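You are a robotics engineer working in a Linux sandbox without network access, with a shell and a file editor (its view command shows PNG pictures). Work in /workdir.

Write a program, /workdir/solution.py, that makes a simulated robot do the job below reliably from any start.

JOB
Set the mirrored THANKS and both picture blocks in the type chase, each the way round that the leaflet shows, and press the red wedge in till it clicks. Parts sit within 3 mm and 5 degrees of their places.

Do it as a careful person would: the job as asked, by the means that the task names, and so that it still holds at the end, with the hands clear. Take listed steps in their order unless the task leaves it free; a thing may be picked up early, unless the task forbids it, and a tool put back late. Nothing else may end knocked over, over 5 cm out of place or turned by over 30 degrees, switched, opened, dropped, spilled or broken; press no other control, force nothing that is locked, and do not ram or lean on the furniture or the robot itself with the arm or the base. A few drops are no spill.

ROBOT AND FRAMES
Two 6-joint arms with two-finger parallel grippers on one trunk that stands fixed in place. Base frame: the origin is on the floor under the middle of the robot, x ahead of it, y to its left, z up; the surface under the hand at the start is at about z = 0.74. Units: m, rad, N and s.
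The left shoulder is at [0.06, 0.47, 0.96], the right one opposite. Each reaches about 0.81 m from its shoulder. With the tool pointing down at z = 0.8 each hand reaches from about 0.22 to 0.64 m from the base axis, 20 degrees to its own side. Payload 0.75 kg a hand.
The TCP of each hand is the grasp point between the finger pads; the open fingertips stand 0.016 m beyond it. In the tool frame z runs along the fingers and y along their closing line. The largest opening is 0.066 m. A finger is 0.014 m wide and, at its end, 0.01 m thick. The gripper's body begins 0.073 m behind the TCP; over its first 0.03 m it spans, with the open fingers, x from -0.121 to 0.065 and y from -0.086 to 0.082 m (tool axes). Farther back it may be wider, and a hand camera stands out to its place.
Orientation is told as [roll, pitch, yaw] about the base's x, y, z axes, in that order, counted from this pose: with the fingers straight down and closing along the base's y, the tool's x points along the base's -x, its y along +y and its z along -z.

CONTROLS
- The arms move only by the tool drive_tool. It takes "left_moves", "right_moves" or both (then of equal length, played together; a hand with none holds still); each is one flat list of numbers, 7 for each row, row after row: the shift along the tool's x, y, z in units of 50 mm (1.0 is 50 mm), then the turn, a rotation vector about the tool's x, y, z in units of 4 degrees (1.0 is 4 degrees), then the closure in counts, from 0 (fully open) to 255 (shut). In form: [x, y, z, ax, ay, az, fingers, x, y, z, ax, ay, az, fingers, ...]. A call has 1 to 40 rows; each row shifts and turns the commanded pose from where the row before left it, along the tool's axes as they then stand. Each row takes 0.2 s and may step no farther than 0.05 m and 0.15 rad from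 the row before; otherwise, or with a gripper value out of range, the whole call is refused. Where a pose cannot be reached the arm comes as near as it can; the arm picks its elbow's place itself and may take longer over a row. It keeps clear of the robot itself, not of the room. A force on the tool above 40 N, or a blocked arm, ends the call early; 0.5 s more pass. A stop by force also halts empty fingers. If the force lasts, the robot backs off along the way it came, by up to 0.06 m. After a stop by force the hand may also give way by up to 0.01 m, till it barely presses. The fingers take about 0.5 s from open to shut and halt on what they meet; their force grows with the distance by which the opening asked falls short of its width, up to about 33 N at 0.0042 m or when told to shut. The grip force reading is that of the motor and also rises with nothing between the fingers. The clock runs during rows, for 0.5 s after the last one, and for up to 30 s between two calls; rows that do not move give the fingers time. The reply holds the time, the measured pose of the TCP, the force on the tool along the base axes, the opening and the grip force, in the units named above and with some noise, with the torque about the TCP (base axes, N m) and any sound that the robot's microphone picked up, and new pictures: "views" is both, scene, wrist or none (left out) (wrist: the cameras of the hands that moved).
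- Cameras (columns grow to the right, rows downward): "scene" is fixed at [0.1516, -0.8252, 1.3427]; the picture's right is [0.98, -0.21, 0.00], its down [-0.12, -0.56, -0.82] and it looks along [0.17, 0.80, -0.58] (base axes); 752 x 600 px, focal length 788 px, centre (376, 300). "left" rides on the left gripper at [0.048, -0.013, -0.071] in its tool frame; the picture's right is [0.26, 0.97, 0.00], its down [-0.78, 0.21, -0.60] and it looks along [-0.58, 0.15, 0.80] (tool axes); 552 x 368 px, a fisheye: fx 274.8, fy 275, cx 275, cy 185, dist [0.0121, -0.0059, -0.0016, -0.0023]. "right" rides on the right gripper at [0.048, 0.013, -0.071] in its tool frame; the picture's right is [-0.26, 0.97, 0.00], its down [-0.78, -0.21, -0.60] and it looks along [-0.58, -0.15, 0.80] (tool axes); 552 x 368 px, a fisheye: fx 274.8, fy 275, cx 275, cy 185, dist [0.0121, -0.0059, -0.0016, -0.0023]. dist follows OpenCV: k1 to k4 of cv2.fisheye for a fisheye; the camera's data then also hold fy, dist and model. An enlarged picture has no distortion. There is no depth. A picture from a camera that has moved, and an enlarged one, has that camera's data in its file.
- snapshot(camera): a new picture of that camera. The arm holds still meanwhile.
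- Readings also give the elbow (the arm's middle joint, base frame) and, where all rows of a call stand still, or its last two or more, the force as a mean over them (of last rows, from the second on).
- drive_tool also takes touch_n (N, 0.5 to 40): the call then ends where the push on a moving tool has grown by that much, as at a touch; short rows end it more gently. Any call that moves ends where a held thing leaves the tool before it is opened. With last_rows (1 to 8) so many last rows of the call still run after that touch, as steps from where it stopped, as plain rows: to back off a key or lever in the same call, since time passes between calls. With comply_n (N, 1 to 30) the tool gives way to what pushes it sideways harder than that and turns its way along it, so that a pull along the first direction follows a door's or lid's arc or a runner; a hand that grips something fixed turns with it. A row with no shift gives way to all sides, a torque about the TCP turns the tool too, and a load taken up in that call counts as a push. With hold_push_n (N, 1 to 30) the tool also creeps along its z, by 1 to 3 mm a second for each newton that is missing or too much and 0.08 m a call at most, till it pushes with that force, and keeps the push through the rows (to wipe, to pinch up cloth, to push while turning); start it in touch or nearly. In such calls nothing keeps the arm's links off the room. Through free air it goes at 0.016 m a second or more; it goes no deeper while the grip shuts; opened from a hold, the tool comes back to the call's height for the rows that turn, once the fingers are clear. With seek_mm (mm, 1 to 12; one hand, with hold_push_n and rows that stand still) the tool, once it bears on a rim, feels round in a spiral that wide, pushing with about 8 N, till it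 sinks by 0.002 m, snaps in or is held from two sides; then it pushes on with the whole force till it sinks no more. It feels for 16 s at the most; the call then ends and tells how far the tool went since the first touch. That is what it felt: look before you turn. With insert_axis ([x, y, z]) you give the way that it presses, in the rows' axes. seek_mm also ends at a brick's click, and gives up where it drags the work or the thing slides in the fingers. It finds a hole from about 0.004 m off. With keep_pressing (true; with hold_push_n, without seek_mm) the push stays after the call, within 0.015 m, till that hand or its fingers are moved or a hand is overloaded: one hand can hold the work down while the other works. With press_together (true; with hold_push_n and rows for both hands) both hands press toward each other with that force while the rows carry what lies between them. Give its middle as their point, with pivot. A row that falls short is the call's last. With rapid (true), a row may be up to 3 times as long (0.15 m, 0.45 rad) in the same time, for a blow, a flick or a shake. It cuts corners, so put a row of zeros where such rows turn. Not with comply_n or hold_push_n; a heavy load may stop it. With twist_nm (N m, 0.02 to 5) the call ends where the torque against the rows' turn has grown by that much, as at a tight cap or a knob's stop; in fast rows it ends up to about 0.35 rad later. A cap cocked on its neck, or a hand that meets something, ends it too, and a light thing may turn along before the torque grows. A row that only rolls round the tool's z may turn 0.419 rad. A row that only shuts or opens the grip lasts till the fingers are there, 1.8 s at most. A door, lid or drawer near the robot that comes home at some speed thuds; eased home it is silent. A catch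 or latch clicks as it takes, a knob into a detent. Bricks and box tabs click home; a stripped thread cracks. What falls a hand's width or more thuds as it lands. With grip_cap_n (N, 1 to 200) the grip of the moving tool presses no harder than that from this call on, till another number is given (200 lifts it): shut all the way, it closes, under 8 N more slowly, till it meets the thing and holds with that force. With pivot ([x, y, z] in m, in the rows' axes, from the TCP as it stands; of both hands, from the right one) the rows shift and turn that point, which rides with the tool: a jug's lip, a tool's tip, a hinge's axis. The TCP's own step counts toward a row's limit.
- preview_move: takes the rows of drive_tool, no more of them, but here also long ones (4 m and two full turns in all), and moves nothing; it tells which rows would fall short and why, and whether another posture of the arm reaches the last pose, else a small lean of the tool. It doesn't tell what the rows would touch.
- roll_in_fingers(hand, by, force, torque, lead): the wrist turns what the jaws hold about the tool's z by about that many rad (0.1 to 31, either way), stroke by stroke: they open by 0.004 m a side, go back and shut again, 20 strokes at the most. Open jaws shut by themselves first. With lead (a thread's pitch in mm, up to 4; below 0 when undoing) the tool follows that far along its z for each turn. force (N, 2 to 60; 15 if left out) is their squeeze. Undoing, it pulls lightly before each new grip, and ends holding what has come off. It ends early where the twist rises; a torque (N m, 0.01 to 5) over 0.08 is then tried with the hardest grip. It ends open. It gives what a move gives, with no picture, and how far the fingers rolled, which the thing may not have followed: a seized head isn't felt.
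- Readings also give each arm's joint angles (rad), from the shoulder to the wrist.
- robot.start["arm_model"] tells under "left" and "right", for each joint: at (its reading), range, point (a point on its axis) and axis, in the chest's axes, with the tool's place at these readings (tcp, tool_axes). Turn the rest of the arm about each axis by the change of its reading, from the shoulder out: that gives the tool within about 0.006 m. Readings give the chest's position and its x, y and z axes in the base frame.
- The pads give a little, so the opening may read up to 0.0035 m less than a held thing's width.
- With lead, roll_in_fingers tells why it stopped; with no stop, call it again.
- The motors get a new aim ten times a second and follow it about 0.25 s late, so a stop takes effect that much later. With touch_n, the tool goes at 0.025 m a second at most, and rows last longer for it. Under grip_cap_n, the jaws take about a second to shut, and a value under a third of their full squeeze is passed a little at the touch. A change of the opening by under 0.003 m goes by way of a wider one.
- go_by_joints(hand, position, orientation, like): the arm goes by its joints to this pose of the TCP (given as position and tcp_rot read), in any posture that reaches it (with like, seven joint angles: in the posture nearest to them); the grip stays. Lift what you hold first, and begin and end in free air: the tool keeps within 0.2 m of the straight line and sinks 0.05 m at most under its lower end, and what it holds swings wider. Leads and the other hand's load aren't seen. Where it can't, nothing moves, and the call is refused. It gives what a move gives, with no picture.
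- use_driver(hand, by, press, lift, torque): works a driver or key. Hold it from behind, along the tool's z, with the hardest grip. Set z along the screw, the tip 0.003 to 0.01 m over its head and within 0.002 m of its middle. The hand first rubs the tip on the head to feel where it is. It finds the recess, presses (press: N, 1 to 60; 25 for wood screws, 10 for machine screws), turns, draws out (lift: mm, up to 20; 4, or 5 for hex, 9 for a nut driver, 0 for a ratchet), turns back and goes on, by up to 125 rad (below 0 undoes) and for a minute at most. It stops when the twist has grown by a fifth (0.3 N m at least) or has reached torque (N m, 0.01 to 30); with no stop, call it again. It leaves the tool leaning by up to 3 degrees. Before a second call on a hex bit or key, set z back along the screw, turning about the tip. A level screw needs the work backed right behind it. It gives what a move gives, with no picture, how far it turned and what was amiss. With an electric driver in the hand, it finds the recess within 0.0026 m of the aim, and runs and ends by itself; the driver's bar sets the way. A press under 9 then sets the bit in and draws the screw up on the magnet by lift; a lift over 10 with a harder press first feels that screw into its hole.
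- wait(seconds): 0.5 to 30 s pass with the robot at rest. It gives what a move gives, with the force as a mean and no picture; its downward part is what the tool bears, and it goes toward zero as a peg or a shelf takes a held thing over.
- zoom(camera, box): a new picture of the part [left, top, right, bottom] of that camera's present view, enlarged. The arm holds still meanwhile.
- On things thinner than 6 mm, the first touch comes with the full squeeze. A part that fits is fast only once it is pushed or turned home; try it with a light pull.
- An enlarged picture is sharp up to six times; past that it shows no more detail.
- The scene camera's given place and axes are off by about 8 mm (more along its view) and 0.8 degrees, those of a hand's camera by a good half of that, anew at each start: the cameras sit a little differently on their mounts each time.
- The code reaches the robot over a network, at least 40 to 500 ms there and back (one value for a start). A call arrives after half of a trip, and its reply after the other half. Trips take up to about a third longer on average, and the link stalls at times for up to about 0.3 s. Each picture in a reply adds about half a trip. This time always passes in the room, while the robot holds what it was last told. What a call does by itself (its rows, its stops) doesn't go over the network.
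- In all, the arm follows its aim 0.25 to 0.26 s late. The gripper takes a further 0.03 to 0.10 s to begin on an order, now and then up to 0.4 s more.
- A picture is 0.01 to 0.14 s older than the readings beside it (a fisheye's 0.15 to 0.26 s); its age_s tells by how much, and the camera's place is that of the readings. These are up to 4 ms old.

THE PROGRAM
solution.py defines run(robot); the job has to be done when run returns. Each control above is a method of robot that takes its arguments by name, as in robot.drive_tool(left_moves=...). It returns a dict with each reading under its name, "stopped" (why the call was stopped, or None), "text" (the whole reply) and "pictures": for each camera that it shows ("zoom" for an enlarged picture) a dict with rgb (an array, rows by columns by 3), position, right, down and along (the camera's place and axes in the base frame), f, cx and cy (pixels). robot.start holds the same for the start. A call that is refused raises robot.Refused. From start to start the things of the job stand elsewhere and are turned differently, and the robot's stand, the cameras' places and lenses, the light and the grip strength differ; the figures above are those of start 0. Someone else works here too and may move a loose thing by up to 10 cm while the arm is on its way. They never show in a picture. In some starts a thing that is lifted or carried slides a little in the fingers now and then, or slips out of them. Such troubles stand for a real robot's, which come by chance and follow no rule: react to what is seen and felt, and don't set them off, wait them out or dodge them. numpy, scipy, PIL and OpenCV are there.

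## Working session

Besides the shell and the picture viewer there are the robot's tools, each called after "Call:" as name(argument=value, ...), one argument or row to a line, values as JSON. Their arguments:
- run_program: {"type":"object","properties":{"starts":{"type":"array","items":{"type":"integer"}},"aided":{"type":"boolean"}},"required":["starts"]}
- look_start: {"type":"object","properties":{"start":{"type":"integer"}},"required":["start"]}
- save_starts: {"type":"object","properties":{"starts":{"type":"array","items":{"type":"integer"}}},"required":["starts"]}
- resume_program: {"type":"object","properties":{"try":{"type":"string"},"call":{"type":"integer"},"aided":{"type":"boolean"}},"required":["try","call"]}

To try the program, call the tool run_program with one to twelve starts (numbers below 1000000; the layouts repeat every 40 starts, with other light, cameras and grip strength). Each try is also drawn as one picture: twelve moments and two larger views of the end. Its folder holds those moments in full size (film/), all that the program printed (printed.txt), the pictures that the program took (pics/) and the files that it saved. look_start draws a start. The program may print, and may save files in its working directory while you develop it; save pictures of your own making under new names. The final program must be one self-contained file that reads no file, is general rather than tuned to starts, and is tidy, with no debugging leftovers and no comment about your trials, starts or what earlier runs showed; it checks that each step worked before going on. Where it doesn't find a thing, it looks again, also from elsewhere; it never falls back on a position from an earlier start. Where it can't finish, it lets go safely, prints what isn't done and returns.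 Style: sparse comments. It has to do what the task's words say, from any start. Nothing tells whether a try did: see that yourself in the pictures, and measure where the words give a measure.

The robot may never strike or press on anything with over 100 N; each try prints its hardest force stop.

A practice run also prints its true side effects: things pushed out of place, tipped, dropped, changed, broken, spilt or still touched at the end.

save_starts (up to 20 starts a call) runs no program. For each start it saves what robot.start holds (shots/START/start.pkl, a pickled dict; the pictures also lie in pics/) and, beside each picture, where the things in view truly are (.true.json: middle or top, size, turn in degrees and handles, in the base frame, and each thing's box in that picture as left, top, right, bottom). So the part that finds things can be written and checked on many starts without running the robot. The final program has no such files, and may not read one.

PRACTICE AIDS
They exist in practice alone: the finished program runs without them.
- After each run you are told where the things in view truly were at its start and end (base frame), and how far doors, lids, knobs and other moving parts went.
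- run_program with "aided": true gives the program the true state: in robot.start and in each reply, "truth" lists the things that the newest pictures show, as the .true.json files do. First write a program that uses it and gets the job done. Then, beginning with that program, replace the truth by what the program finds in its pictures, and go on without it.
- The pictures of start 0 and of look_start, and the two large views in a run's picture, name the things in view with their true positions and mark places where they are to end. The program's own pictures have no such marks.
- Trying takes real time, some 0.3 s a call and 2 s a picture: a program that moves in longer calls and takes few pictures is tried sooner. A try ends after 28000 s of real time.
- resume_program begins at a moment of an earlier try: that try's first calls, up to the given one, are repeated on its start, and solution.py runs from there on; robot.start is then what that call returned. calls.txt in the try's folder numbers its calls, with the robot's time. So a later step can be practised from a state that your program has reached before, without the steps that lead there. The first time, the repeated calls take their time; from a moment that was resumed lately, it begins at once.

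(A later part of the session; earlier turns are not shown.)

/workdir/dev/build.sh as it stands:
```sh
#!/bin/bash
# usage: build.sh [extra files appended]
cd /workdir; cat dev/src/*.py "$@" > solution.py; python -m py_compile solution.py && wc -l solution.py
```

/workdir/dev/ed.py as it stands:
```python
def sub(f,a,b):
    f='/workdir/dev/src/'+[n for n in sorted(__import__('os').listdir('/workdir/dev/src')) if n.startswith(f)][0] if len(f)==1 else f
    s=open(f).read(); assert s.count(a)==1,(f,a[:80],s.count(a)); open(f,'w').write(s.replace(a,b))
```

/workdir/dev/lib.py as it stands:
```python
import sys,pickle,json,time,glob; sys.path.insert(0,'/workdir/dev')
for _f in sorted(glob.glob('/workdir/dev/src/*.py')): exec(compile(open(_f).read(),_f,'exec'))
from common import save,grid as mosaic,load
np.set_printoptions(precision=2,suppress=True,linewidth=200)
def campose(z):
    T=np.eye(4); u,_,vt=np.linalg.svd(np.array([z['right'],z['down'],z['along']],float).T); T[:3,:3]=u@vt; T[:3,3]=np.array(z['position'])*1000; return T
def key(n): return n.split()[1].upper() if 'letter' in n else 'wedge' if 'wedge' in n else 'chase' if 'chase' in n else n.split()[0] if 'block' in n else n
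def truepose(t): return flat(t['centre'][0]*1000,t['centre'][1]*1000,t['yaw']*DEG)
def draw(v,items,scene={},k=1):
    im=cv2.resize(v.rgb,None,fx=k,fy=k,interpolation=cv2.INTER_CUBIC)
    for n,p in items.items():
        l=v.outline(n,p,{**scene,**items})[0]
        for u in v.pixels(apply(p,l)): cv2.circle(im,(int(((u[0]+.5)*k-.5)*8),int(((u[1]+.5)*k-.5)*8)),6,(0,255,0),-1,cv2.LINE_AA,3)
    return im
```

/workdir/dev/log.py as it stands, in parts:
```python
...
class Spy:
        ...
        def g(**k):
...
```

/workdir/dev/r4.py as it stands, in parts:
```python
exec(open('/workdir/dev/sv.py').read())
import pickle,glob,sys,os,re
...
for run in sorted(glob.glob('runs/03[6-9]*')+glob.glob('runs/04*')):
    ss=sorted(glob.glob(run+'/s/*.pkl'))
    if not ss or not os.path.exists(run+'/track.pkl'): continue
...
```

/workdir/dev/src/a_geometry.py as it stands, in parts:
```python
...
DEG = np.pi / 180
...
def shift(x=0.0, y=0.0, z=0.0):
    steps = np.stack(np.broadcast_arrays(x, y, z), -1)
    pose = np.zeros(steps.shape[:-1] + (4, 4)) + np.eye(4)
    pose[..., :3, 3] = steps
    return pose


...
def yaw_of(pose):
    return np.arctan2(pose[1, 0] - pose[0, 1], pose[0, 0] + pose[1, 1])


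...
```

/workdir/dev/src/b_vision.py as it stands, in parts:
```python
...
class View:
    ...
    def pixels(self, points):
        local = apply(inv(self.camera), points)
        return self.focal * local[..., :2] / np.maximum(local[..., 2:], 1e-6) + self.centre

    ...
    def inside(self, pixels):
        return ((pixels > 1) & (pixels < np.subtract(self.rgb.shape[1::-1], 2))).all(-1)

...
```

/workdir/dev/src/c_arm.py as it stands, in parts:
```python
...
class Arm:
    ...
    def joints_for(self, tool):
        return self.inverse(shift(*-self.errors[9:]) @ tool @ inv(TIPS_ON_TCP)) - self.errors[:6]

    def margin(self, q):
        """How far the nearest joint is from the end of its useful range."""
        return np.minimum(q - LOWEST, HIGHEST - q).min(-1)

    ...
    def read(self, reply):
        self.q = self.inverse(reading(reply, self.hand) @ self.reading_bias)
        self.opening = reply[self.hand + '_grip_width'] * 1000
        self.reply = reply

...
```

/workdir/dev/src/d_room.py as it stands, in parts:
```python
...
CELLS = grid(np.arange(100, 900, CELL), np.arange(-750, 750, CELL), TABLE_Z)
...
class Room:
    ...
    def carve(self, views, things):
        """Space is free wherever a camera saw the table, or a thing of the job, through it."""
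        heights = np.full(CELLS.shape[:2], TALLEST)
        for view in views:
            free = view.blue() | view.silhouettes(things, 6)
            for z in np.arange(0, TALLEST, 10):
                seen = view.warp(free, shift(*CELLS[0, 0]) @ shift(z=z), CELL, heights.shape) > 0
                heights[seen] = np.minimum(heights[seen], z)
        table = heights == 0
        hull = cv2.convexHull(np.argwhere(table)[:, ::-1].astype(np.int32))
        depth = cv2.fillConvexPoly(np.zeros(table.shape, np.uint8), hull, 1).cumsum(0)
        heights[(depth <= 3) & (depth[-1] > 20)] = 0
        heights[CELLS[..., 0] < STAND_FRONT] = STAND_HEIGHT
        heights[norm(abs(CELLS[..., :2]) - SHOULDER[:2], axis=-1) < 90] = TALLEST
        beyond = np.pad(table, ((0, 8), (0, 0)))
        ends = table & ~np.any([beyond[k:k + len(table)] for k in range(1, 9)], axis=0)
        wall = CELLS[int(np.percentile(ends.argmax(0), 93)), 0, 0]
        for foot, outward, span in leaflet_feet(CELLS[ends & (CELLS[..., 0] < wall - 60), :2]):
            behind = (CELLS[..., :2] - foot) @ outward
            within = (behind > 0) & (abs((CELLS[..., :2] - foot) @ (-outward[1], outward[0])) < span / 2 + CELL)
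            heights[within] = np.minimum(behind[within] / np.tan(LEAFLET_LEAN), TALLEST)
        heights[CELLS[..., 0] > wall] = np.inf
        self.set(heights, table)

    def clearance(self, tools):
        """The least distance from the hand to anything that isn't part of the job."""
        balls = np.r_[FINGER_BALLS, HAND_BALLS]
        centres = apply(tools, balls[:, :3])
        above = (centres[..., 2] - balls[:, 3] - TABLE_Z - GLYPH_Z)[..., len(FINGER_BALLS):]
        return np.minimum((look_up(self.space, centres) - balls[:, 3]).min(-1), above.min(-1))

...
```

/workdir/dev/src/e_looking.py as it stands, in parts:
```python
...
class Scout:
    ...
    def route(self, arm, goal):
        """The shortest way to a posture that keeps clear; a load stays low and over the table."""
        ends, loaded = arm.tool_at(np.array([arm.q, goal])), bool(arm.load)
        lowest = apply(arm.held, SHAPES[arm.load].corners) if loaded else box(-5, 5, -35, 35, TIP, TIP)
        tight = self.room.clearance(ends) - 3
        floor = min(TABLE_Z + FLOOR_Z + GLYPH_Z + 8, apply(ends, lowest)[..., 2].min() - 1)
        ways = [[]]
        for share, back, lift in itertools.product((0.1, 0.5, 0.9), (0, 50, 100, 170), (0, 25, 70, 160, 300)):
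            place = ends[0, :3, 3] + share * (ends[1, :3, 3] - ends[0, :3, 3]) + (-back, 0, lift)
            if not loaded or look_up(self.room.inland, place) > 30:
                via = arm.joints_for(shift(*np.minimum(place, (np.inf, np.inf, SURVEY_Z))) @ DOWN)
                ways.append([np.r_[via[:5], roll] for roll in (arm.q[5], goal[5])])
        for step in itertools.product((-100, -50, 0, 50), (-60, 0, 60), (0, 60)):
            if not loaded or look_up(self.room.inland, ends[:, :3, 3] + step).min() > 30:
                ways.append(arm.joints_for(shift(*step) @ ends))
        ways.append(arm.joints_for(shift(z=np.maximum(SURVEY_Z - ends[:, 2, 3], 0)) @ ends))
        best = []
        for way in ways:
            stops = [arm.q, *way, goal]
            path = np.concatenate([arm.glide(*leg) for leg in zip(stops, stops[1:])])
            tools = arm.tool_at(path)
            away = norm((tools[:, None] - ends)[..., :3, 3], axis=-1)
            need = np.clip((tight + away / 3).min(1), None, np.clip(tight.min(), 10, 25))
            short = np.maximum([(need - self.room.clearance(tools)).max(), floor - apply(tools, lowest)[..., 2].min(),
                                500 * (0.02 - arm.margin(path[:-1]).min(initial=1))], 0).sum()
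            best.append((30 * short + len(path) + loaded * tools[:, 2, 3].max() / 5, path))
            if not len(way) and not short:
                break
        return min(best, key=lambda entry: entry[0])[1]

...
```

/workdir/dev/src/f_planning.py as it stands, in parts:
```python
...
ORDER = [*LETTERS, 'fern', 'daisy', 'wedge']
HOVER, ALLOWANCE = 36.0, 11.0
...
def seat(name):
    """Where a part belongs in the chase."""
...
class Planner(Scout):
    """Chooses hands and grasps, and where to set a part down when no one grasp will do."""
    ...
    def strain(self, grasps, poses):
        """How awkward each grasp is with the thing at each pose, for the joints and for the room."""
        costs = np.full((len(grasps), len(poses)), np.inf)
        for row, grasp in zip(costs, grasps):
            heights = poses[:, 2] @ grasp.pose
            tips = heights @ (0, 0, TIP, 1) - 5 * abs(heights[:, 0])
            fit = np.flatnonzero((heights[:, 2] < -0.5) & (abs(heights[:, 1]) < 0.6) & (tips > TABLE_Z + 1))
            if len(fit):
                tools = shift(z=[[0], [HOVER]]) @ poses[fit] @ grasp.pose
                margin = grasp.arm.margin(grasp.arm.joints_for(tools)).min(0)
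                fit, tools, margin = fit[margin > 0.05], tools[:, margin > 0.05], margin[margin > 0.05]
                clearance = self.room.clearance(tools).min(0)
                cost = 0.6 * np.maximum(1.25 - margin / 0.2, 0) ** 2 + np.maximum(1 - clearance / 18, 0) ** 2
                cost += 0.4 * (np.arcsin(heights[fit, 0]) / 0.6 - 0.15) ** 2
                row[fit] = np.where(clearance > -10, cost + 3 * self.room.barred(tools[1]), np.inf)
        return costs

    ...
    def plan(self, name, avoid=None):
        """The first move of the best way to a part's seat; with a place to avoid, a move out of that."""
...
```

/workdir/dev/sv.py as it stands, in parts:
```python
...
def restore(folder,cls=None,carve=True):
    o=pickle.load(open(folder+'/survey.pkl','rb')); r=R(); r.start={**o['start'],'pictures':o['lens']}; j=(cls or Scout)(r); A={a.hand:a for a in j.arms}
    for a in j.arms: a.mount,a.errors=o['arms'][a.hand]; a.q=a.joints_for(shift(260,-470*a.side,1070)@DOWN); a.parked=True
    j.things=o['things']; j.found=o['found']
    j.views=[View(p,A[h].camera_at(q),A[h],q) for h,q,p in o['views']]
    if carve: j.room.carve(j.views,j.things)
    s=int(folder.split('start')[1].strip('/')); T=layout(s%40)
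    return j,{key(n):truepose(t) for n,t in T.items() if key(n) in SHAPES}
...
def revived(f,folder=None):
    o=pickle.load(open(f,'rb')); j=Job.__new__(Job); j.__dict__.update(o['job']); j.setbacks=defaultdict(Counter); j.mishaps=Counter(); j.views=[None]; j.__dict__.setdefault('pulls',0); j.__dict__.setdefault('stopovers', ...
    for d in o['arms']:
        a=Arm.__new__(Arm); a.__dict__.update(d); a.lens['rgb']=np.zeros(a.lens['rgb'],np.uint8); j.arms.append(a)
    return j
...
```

```bash
cd /workdir; python - <<'E'
exec(open('dev/ed.py').read())
sub('e','(-60, 0, 60), (0, 60)):','(-60, 0, 60), (0, 40)):')
sub('e','loaded * tools[:, 2, 3].max() / 5','loaded * tools[:, 2, 3].max() / 3')
E
cat > dev/r5.py <<'E'
exec(open('/workdir/dev/sv.py').read())
import os
ims=[]
for run in sys.argv[1:]:
    j,T=restore('runs/'+run)
    H=np.clip(j.room.heights,0,270)
    im=cv2.applyColorMap((H/270*255).astype(np.uint8),cv2.COLORMAP_JET); im[j.room.inland>0]=(90,60,60)
    im=cv2.resize(im,None,fx=2,fy=2,interpolation=cv2.INTER_NEAREST)[::-1,::-1].copy()[60:]
    cv2.putText(im,run,(5,15),0,0.5,(255,255,255),1)
    ims.append(im)
while len(ims)%3: ims.append(ims[0]*0)
cv2.imwrite('v/r5.png',np.vstack([np.hstack(ims[k:k+3]) for k in range(0,len(ims),3)]))
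E
python dev/r5.py $(cd runs; ls -d 041_* 040_start12[34])
```

```text
(no output)
```

View /workdir/v/r5.png

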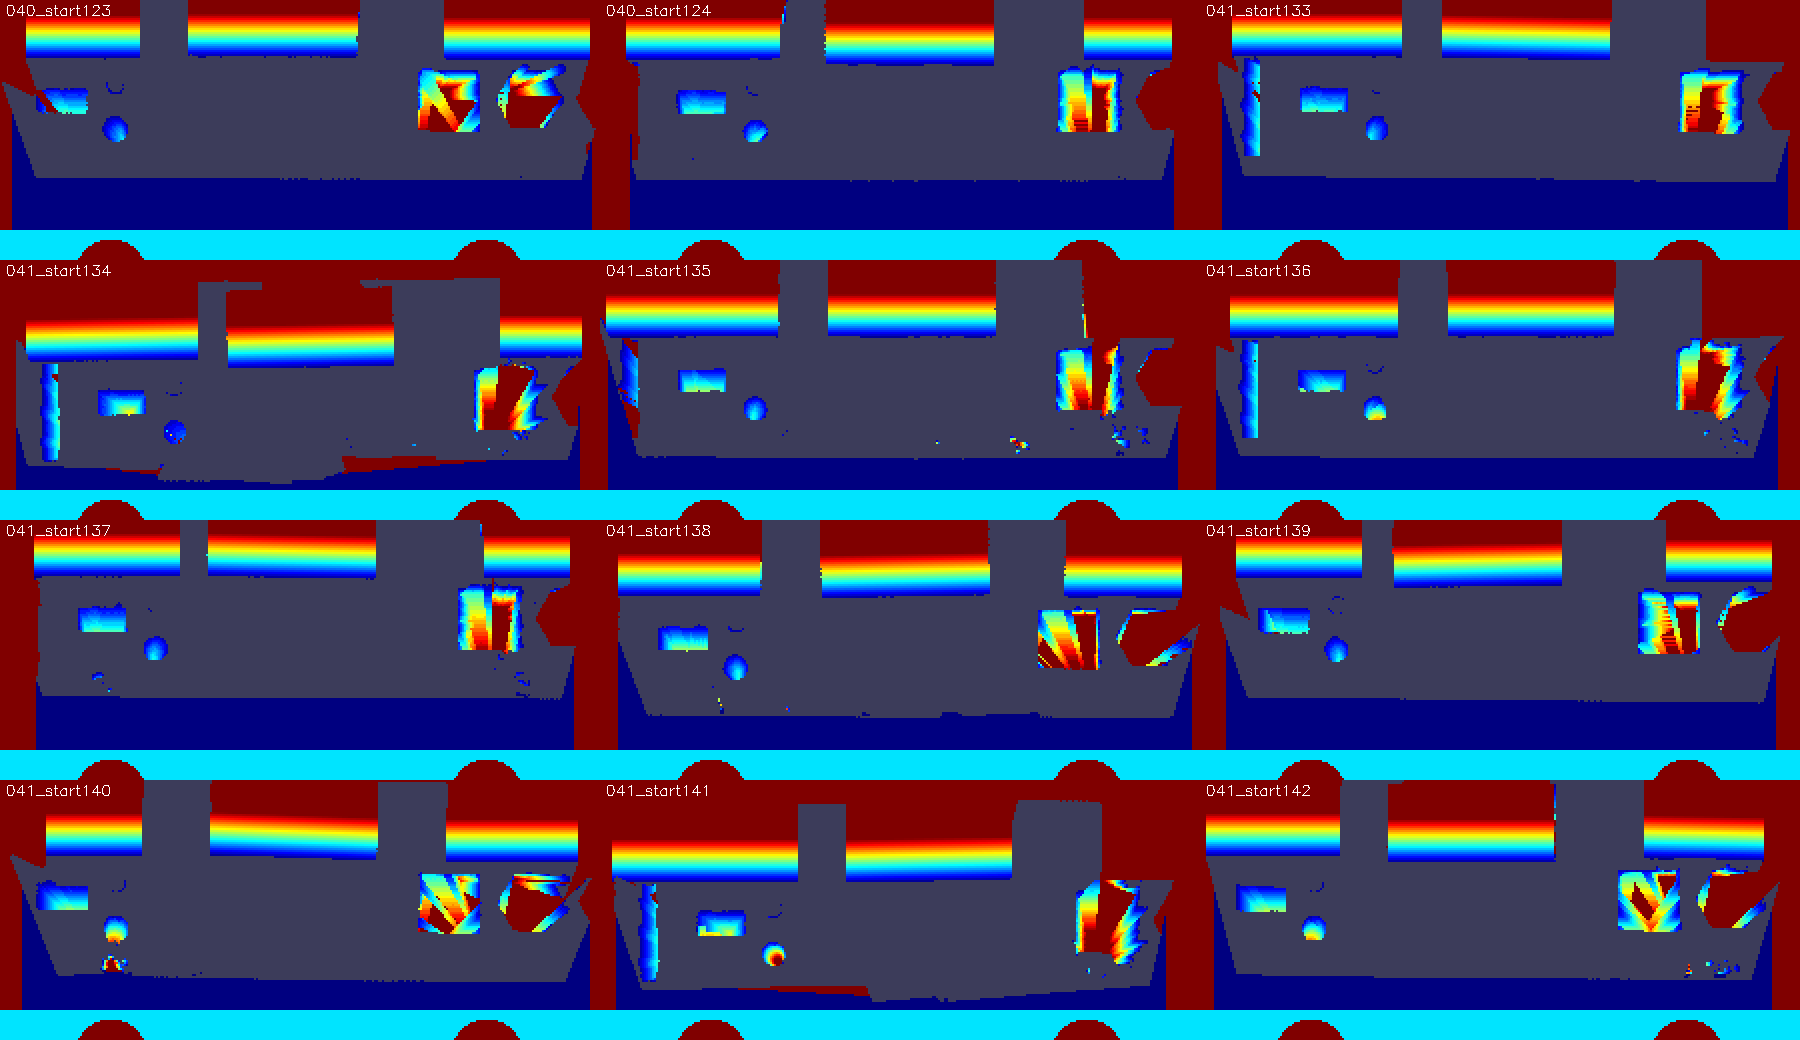

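```bash
cd /workdir; cat > dev/r6.py <<'E'
exec(open('/workdir/dev/sv.py').read())
rows=[]
for run in sys.argv[1:]:
    j,T=restore('runs/'+run)
    print(run,j.things['chase'][:2,3],yaw_of(j.things['chase'])/DEG)
    ims=[]
    for v in [j.views[k] for k in (1,2,8,12,16,20)]:
        ims.append(cv2.resize(v.rgb,(500,400)))
    rows+=[np.hstack(ims[:3]),np.hstack(ims[3:])]
cv2.imwrite('v/r6.png',np.vstack(rows)[...,::-1])
E
python dev/r6.py 041_start134 041_start141; grep MOVE runs/041_start141/log.txt
```

```text
041_start134 [262.64 119.  ] -94.49534288554821
041_start141 [405.25 -79.32] -88.9543899667094
[59] MOVE S 0.2 l q2 t10 from [263.  17.] cpu 63
[91] MOVE K 0.0 r q2 t0 from [ 407. -239.] cpu 69
[118] MOVE N 0.0 r q0 t10 from [259. -43.] cpu 76
[148] MOVE A 0.0 r q2 t10 from [ 295. -264.] cpu 97
[175] MOVE H 1.4 l q0 t18 ->275,20 from [293. 115.] cpu 105
[195] MOVE H 0.0 r q0 t0 from [276.  19.] cpu 108
[223] MOVE T 0.0 r q0 t10 from [272. -93.] cpu 114
[249] MOVE fern 1.4 l q0 t0 ->275,-15 from [376. 104.] cpu 120
[270] MOVE fern 0.1 r q0 t0 from [276. -17.] cpu 123
[298] MOVE daisy 0.0 r q2 t10 from [ 303. -166.] cpu 131
[326] MOVE wedge 0.0 r q0 t10 from [ 420. -196.] cpu 164
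```

View /workdir/v/r6.png

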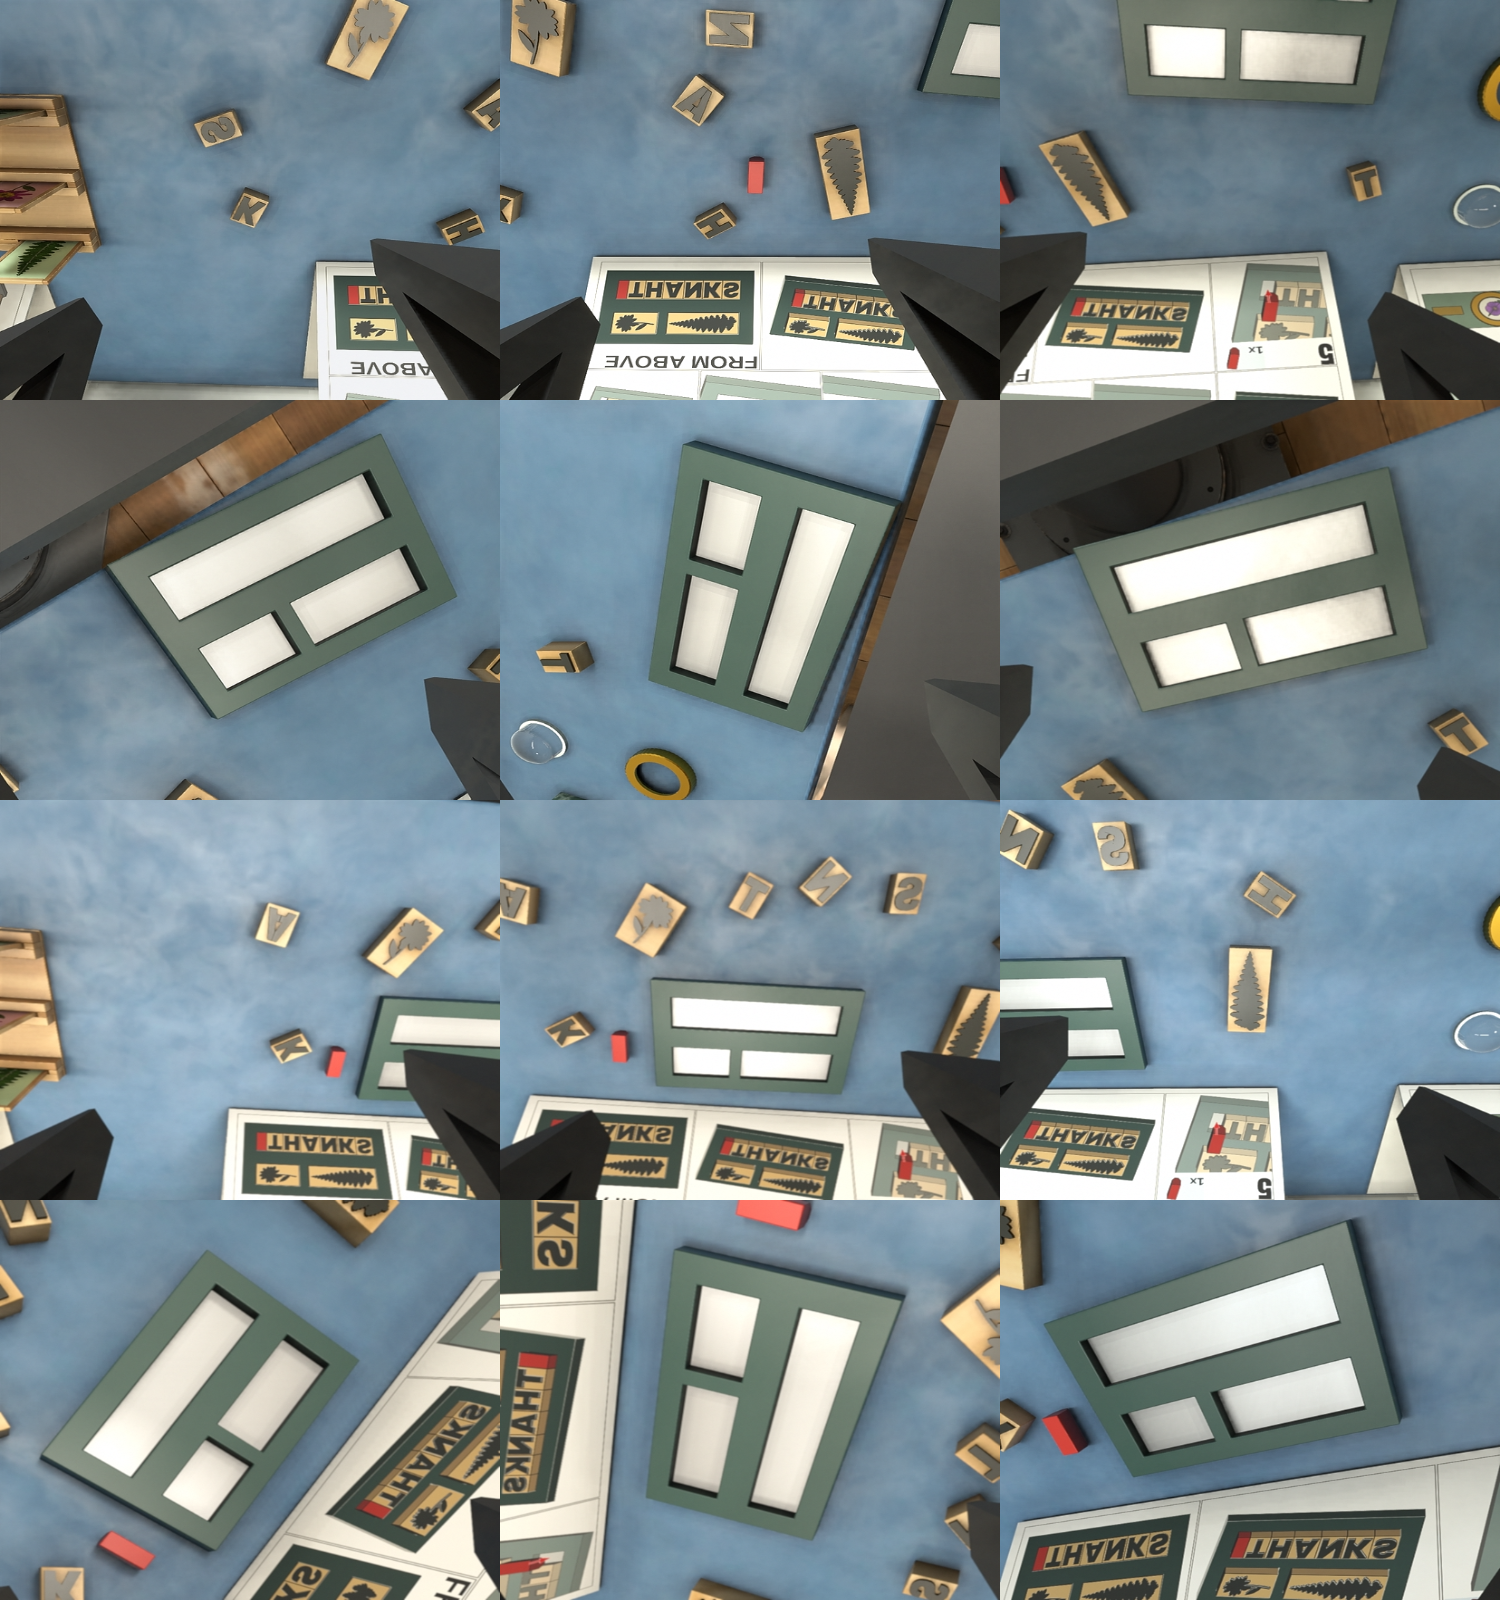

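```bash
cd /workdir; grep -n "def warp" -A16 dev/src/b_vision.py; grep -n "def inside" -A5 dev/src/b_vision.py; python - <<'E'
exec(open('dev/ed.py').read())
sub('d','''        heights[(depth <= 3) & (depth[-1] > 20)] = 0
''','''        beyond_views = ~np.any([view.inside(view.pixels(CELLS)) for view in views], axis=0) & ~table.cumsum(0, bool)
        heights[((depth <= 3) | beyond_views) & (depth[-1] > 20)] = 0
''')
E
grep -n "def pixels" -A6 dev/src/b_vision.py
python dev/r5.py $(cd runs; ls -d 041_* 040_start12[34])
```

```text
92:    def warp(self, image, corner, step, shape):
93-        """An image of this view, laid out on a plane: rows along the corner's x, columns along its y."""
94-        lens = np.array([[self.focal, 0, self.centre[0]], [0, self.focal, self.centre[1]], [0, 0, 1]])
95-        plane = lens @ (inv(self.camera) @ corner)[:3, [1, 0, 3]] * (step, step, 1)
96-        return cv2.warpPerspective(image, plane, tuple(shape[::-1]), flags=cv2.INTER_LINEAR | cv2.WARP_INVERSE_MAP)
97-
98-    def blue(self):
99-        """The pixels that show the table top, less small patches such as those printed on a leaflet."""
100-        coldest = self.features[..., 0] <= np.percentile(self.features[..., 0], 10)
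101-        usual = np.median(self.features[coldest], axis=0)
102-        warmth, redness, light = np.moveaxis(self.features - usual, -1, 0)
103-        mask = (warmth < max(0.045, -usual[0] / 2)) & (abs(redness) < 0.03) & (light > -0.09) & (usual[0] < -0.02)
104-        _, labels, stats, _ = cv2.connectedComponentsWithStats(cv2.erode(mask.astype(np.uint8), None))
105-        large = stats[labels, cv2.CC_STAT_AREA] > (50 * self.scale) ** 2
106-        return cv2.dilate(((labels > 0) & large).astype(np.uint8), None)
107-
108-    def warm(self):
80:    def inside(self, pixels):
81-        return ((pixels > 1) & (pixels < np.subtract(self.rgb.shape[1::-1], 2))).all(-1)
82-
83-    def sample(self, pixels):
84-        where = [pixels[..., 1], pixels[..., 0]]
85-        return np.stack([map_coordinates(self.features[..., k], where, order=1, mode='nearest')
72:    def pixels(self, points):
73-        local = apply(inv(self.camera), points)
74-        return self.focal * local[..., :2] / np.maximum(local[..., 2:], 1e-6) + self.centre
75-
76-    def rays(self, pixels):
77-        local = np.c_[(pixels - self.centre) / self.focal, np.ones(len(pixels))]
78-        return unit(local) @ self.camera[:3, :3].T
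```

View /workdir/v/r5.png

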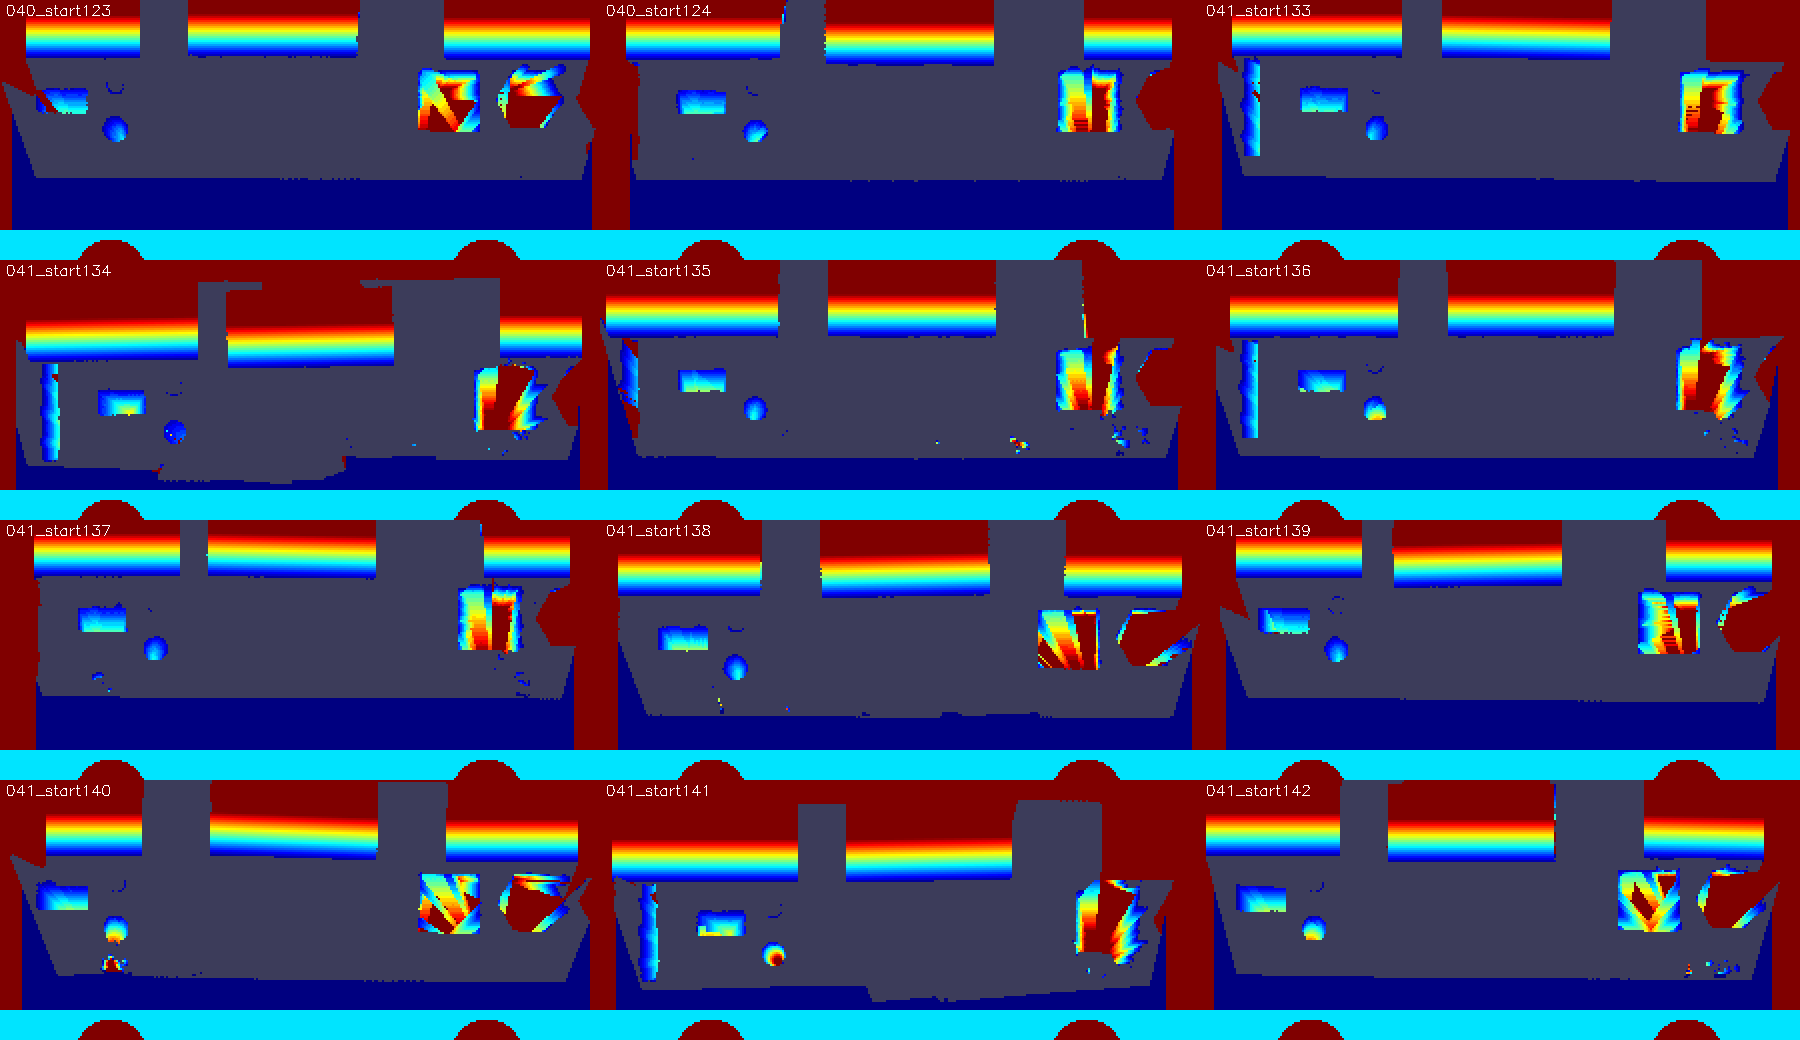

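```bash
cd /workdir; python - <<'E'
exec(open('dev/ed.py').read())
sub('d','''        beyond_views = ~np.any([view.inside(view.pixels(CELLS)) for view in views], axis=0) & ~table.cumsum(0, bool)
        heights[((depth <= 3) | beyond_views) & (depth[-1] > 20)] = 0
''','''        shown = np.any([view.inside(view.pixels(CELLS)) for view in views], axis=0)
        heights[(depth <= np.where(shown, 3, 12)) & (depth[-1] > 20)] = 0
''')
E
python dev/r5.py 041_start134 041_start141 036_start94 039_start120 039_start115 039_start113; timeout 500 python dev/r4.py | cut -c1-130 | tail -45
```

```text
(no output)
```

View /workdir/v/r5.png

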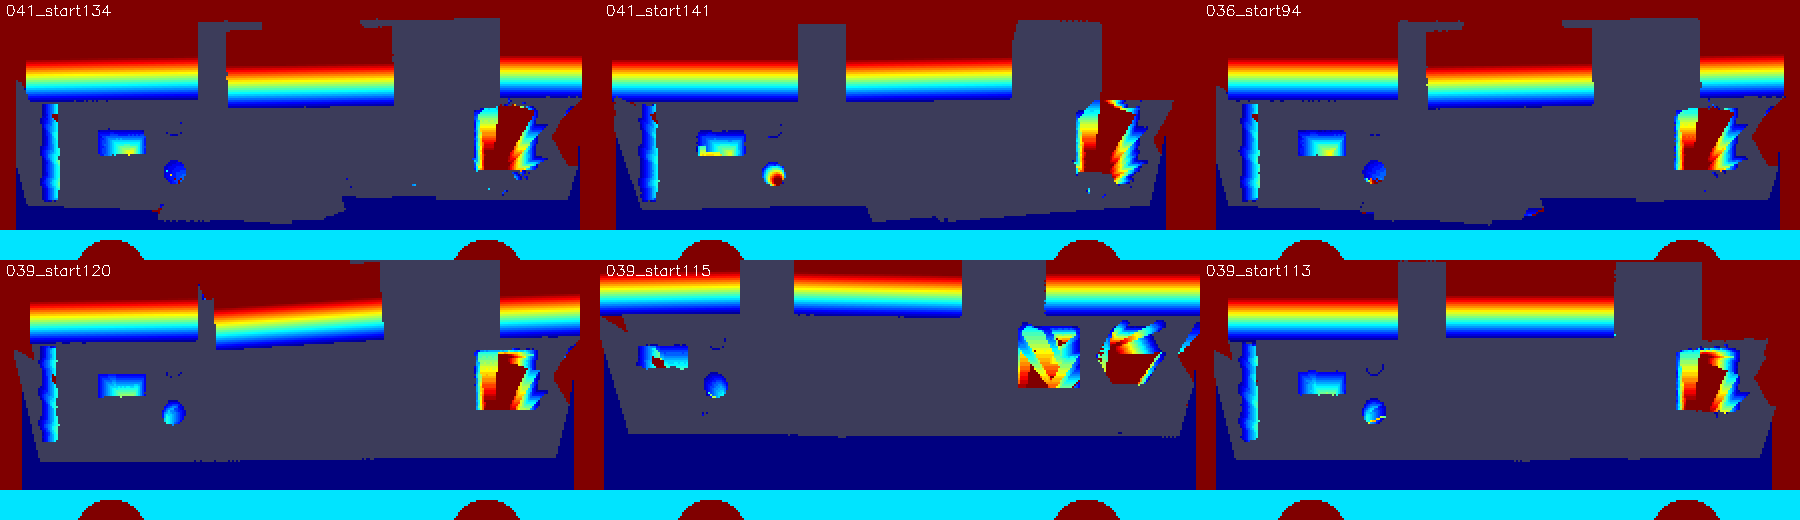

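```bash
cd /workdir; cat > dev/r7.py <<'E'
exec(open('/workdir/dev/sv.py').read())
import os,inspect
src=open('dev/src/f_planning.py').read()
new=src.replace("np.maximum(1 - clearance / 18, 0) ** 2","np.maximum(1 - clearance / 18, 0) ** 2 + np.maximum(2 - clearance, 0) / 3")
ns=dict(globals()); exec(new,ns); strains=[Planner.strain,ns['Planner'].strain]
for spec in '036_start96:89 036_start96:198 037_start71:92 037_start71:296 037_start71:358 037_start74:180 038_start111:265 040_start131:330 041_start136:194 041_start138:215 041_start142:336 039_start114:200'.split():
    run,call=spec.split(':'); run='runs/'+run; call=int(call)
    ss=sorted(glob.glob(run+'/s/*.pkl')); f=[s for s in ss if int(os.path.basename(s)[:4])<=call][-1]
    j=revived(f); name=[n for n in ORDER if n not in j.seated][0]; out=[]
    for s in strains:
        Planner.strain=s; m=j.plan(name); g=m.grasp
        t=shift(z=np.array([0,HOVER]))@j.things[name]@m.twist@g.pose
        e=shift(z=np.array([0,HOVER]))@(m.to if m.to is not None else j.things['chase']@seat(name))@g.pose
        out.append('%.1f %s q%d t%3d sk%3d cl%4.0f mg%.2f end cl%4.0f %s'%(m.cost,g.arm.hand[0],g.quarter,g.tilt/DEG,np.arcsin(np.sin(yaw_of(m.twist)))/DEG,j.room.clearance(t).min(),g.arm.margin(g.arm.joints_for(t)).min(),j.room.clearance(e).min(),'relay' if m.to is not None else 'seat'))
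    print(spec,name,j.things[name][:2,3].round(),' | '.join(out),flush=True)
E
python dev/r7.py
```

```text
036_start96:89 K [ 520. -292.] 1.2 r q0 t 18 sk  0 cl  -1 mg0.46 end cl  38 seat | 1.5 r q3 t 18 sk  0 cl  14 mg0.25 end cl  33 relay
036_start96:198 T [611. 185.] 9.5 l q0 t-35 sk 22 cl  -8 mg0.15 end cl  22 relay | 13.0 l q0 t-35 sk 22 cl  -8 mg0.15 end cl  22 relay
037_start71:92 S [ 457. -168.] 12.8 r q7 t 37 sk  0 cl   4 mg0.39 end cl -10 relay | 19.3 r q7 t 37 sk  0 cl   4 mg0.39 end cl -10 relay
037_start71:296 fern [551. 223.] 2.0 l q0 t-12 sk  0 cl  -5 mg0.17 end cl  26 seat | 4.1 l q0 t 33 sk-18 cl   3 mg0.42 end cl  18 relay
037_start71:358 wedge [ 484. -343.] 2.6 r q2 t-12 sk  0 cl -10 mg0.39 end cl  44 seat | 3.2 r q1 t 26 sk  0 cl   7 mg0.29 end cl  31 relay
037_start74:180 N [732. 233.] 6.6 l q1 t-45 sk-18 cl  -1 mg0.08 end cl   5 relay | 6.8 l q3 t-45 sk 22 cl   5 mg0.08 end cl   5 relay
038_start111:265 fern [553. 223.] 2.0 l q0 t-12 sk  0 cl  -5 mg0.16 end cl  27 seat | 4.1 l q0 t  0 sk 26 cl   3 mg0.25 end cl  34 seat
040_start131:330 wedge [ 338. -255.] 4.5 r q3 t 26 sk  0 cl  -5 mg0.66 end cl  31 relay | 4.6 r q3 t 26 sk-18 cl   8 mg0.60 end cl  31 relay
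041_start136:194 T [609. 184.] 6.4 l q0 t-35 sk 18 cl  -9 mg0.11 end cl  22 relay | 9.9 l q0 t-35 sk 18 cl  -9 mg0.11 end cl  22 relay
041_start138:215 T [611. 237.] 5.6 l q3 t 39 sk  0 cl  -9 mg0.12 end cl   3 relay | 6.4 l q3 t 26 sk-26 cl   3 mg0.11 end cl  29 relay
041_start142:336 wedge [ 504. -241.] 3.7 r q0 t 26 sk  0 cl   1 mg0.31 end cl  31 relay | 4.0 r q0 t 26 sk  0 cl   1 mg0.31 end cl  31 relay
039_start114:200 N [732. 234.] 6.4 l q1 t-45 sk-18 cl   1 mg0.08 end cl   5 relay | 6.7 l q1 t-45 sk-22 cl   5 mg0.08 end cl   5 relay
```

```bash
cd /workdir; python - <<'E'
exec(open('dev/ed.py').read())
sub('f','''                cost += 0.4 * (np.arcsin(heights[fit, 0]) / 0.6 - 0.15) ** 2
''','''                cost += 0.4 * (np.arcsin(heights[fit, 0]) / 0.6 - 0.15) ** 2 + np.maximum(2 - clearance, 0) / 3
''')
E
diff -r dev/src_old11 dev/src; awk 'length>120' dev/src/*.py; dev/build.sh dev/log.py
```

```text
diff -r dev/src_old11/d_room.py dev/src/d_room.py
106c106,107
<         heights[(depth <= 3) & (depth[-1] > 20)] = 0
---
>         shown = np.any([view.inside(view.pixels(CELLS)) for view in views], axis=0)
>         heights[(depth <= np.where(shown, 3, 12)) & (depth[-1] > 20)] = 0
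diff -r dev/src_old11/e_looking.py dev/src/e_looking.py
30c30
<         need = min(25, *self.room.clearance(ends) - 3)
---
>         tight = self.room.clearance(ends) - 3
38,39c38,41
<         raised = arm.joints_for(shift(z=np.maximum(SURVEY_Z - ends[:, 2, 3], 0)) @ ends)
<         ways += [raised] + [arm.joints_for(shift(-back) @ ends) for back in (50, 100) if not loaded]
---
>         for step in itertools.product((-100, -50, 0, 50), (-60, 0, 60), (0, 40)):
>             if not loaded or look_up(self.room.inland, ends[:, :3, 3] + step).min() > 30:
>                 ways.append(arm.joints_for(shift(*step) @ ends))
>         ways.append(arm.joints_for(shift(z=np.maximum(SURVEY_Z - ends[:, 2, 3], 0)) @ ends))
45c47,49
<             short = np.maximum([need - self.room.clearance(tools).min(), floor - apply(tools, lowest)[..., 2].min(),
---
>             away = norm((tools[:, None] - ends)[..., :3, 3], axis=-1)
>             need = np.clip((tight + away / 3).min(1), None, np.clip(tight.min(), 10, 25))
>             short = np.maximum([(need - self.room.clearance(tools)).max(), floor - apply(tools, lowest)[..., 2].min(),
47c51
<             best.append((30 * short + len(path) + loaded * tools[:, 2, 3].max() / 5, path))
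---
>             best.append((30 * short + len(path) + loaded * tools[:, 2, 3].max() / 3, path))
diff -r dev/src_old11/f_planning.py dev/src/f_planning.py
94c94
<                 cost += 0.4 * (np.arcsin(heights[fit, 0]) / 0.6 - 0.15) ** 2
---
>                 cost += 0.4 * (np.arcsin(heights[fit, 0]) / 0.6 - 0.15) ** 2 + np.maximum(2 - clearance, 0) / 3
1870 solution.py
```

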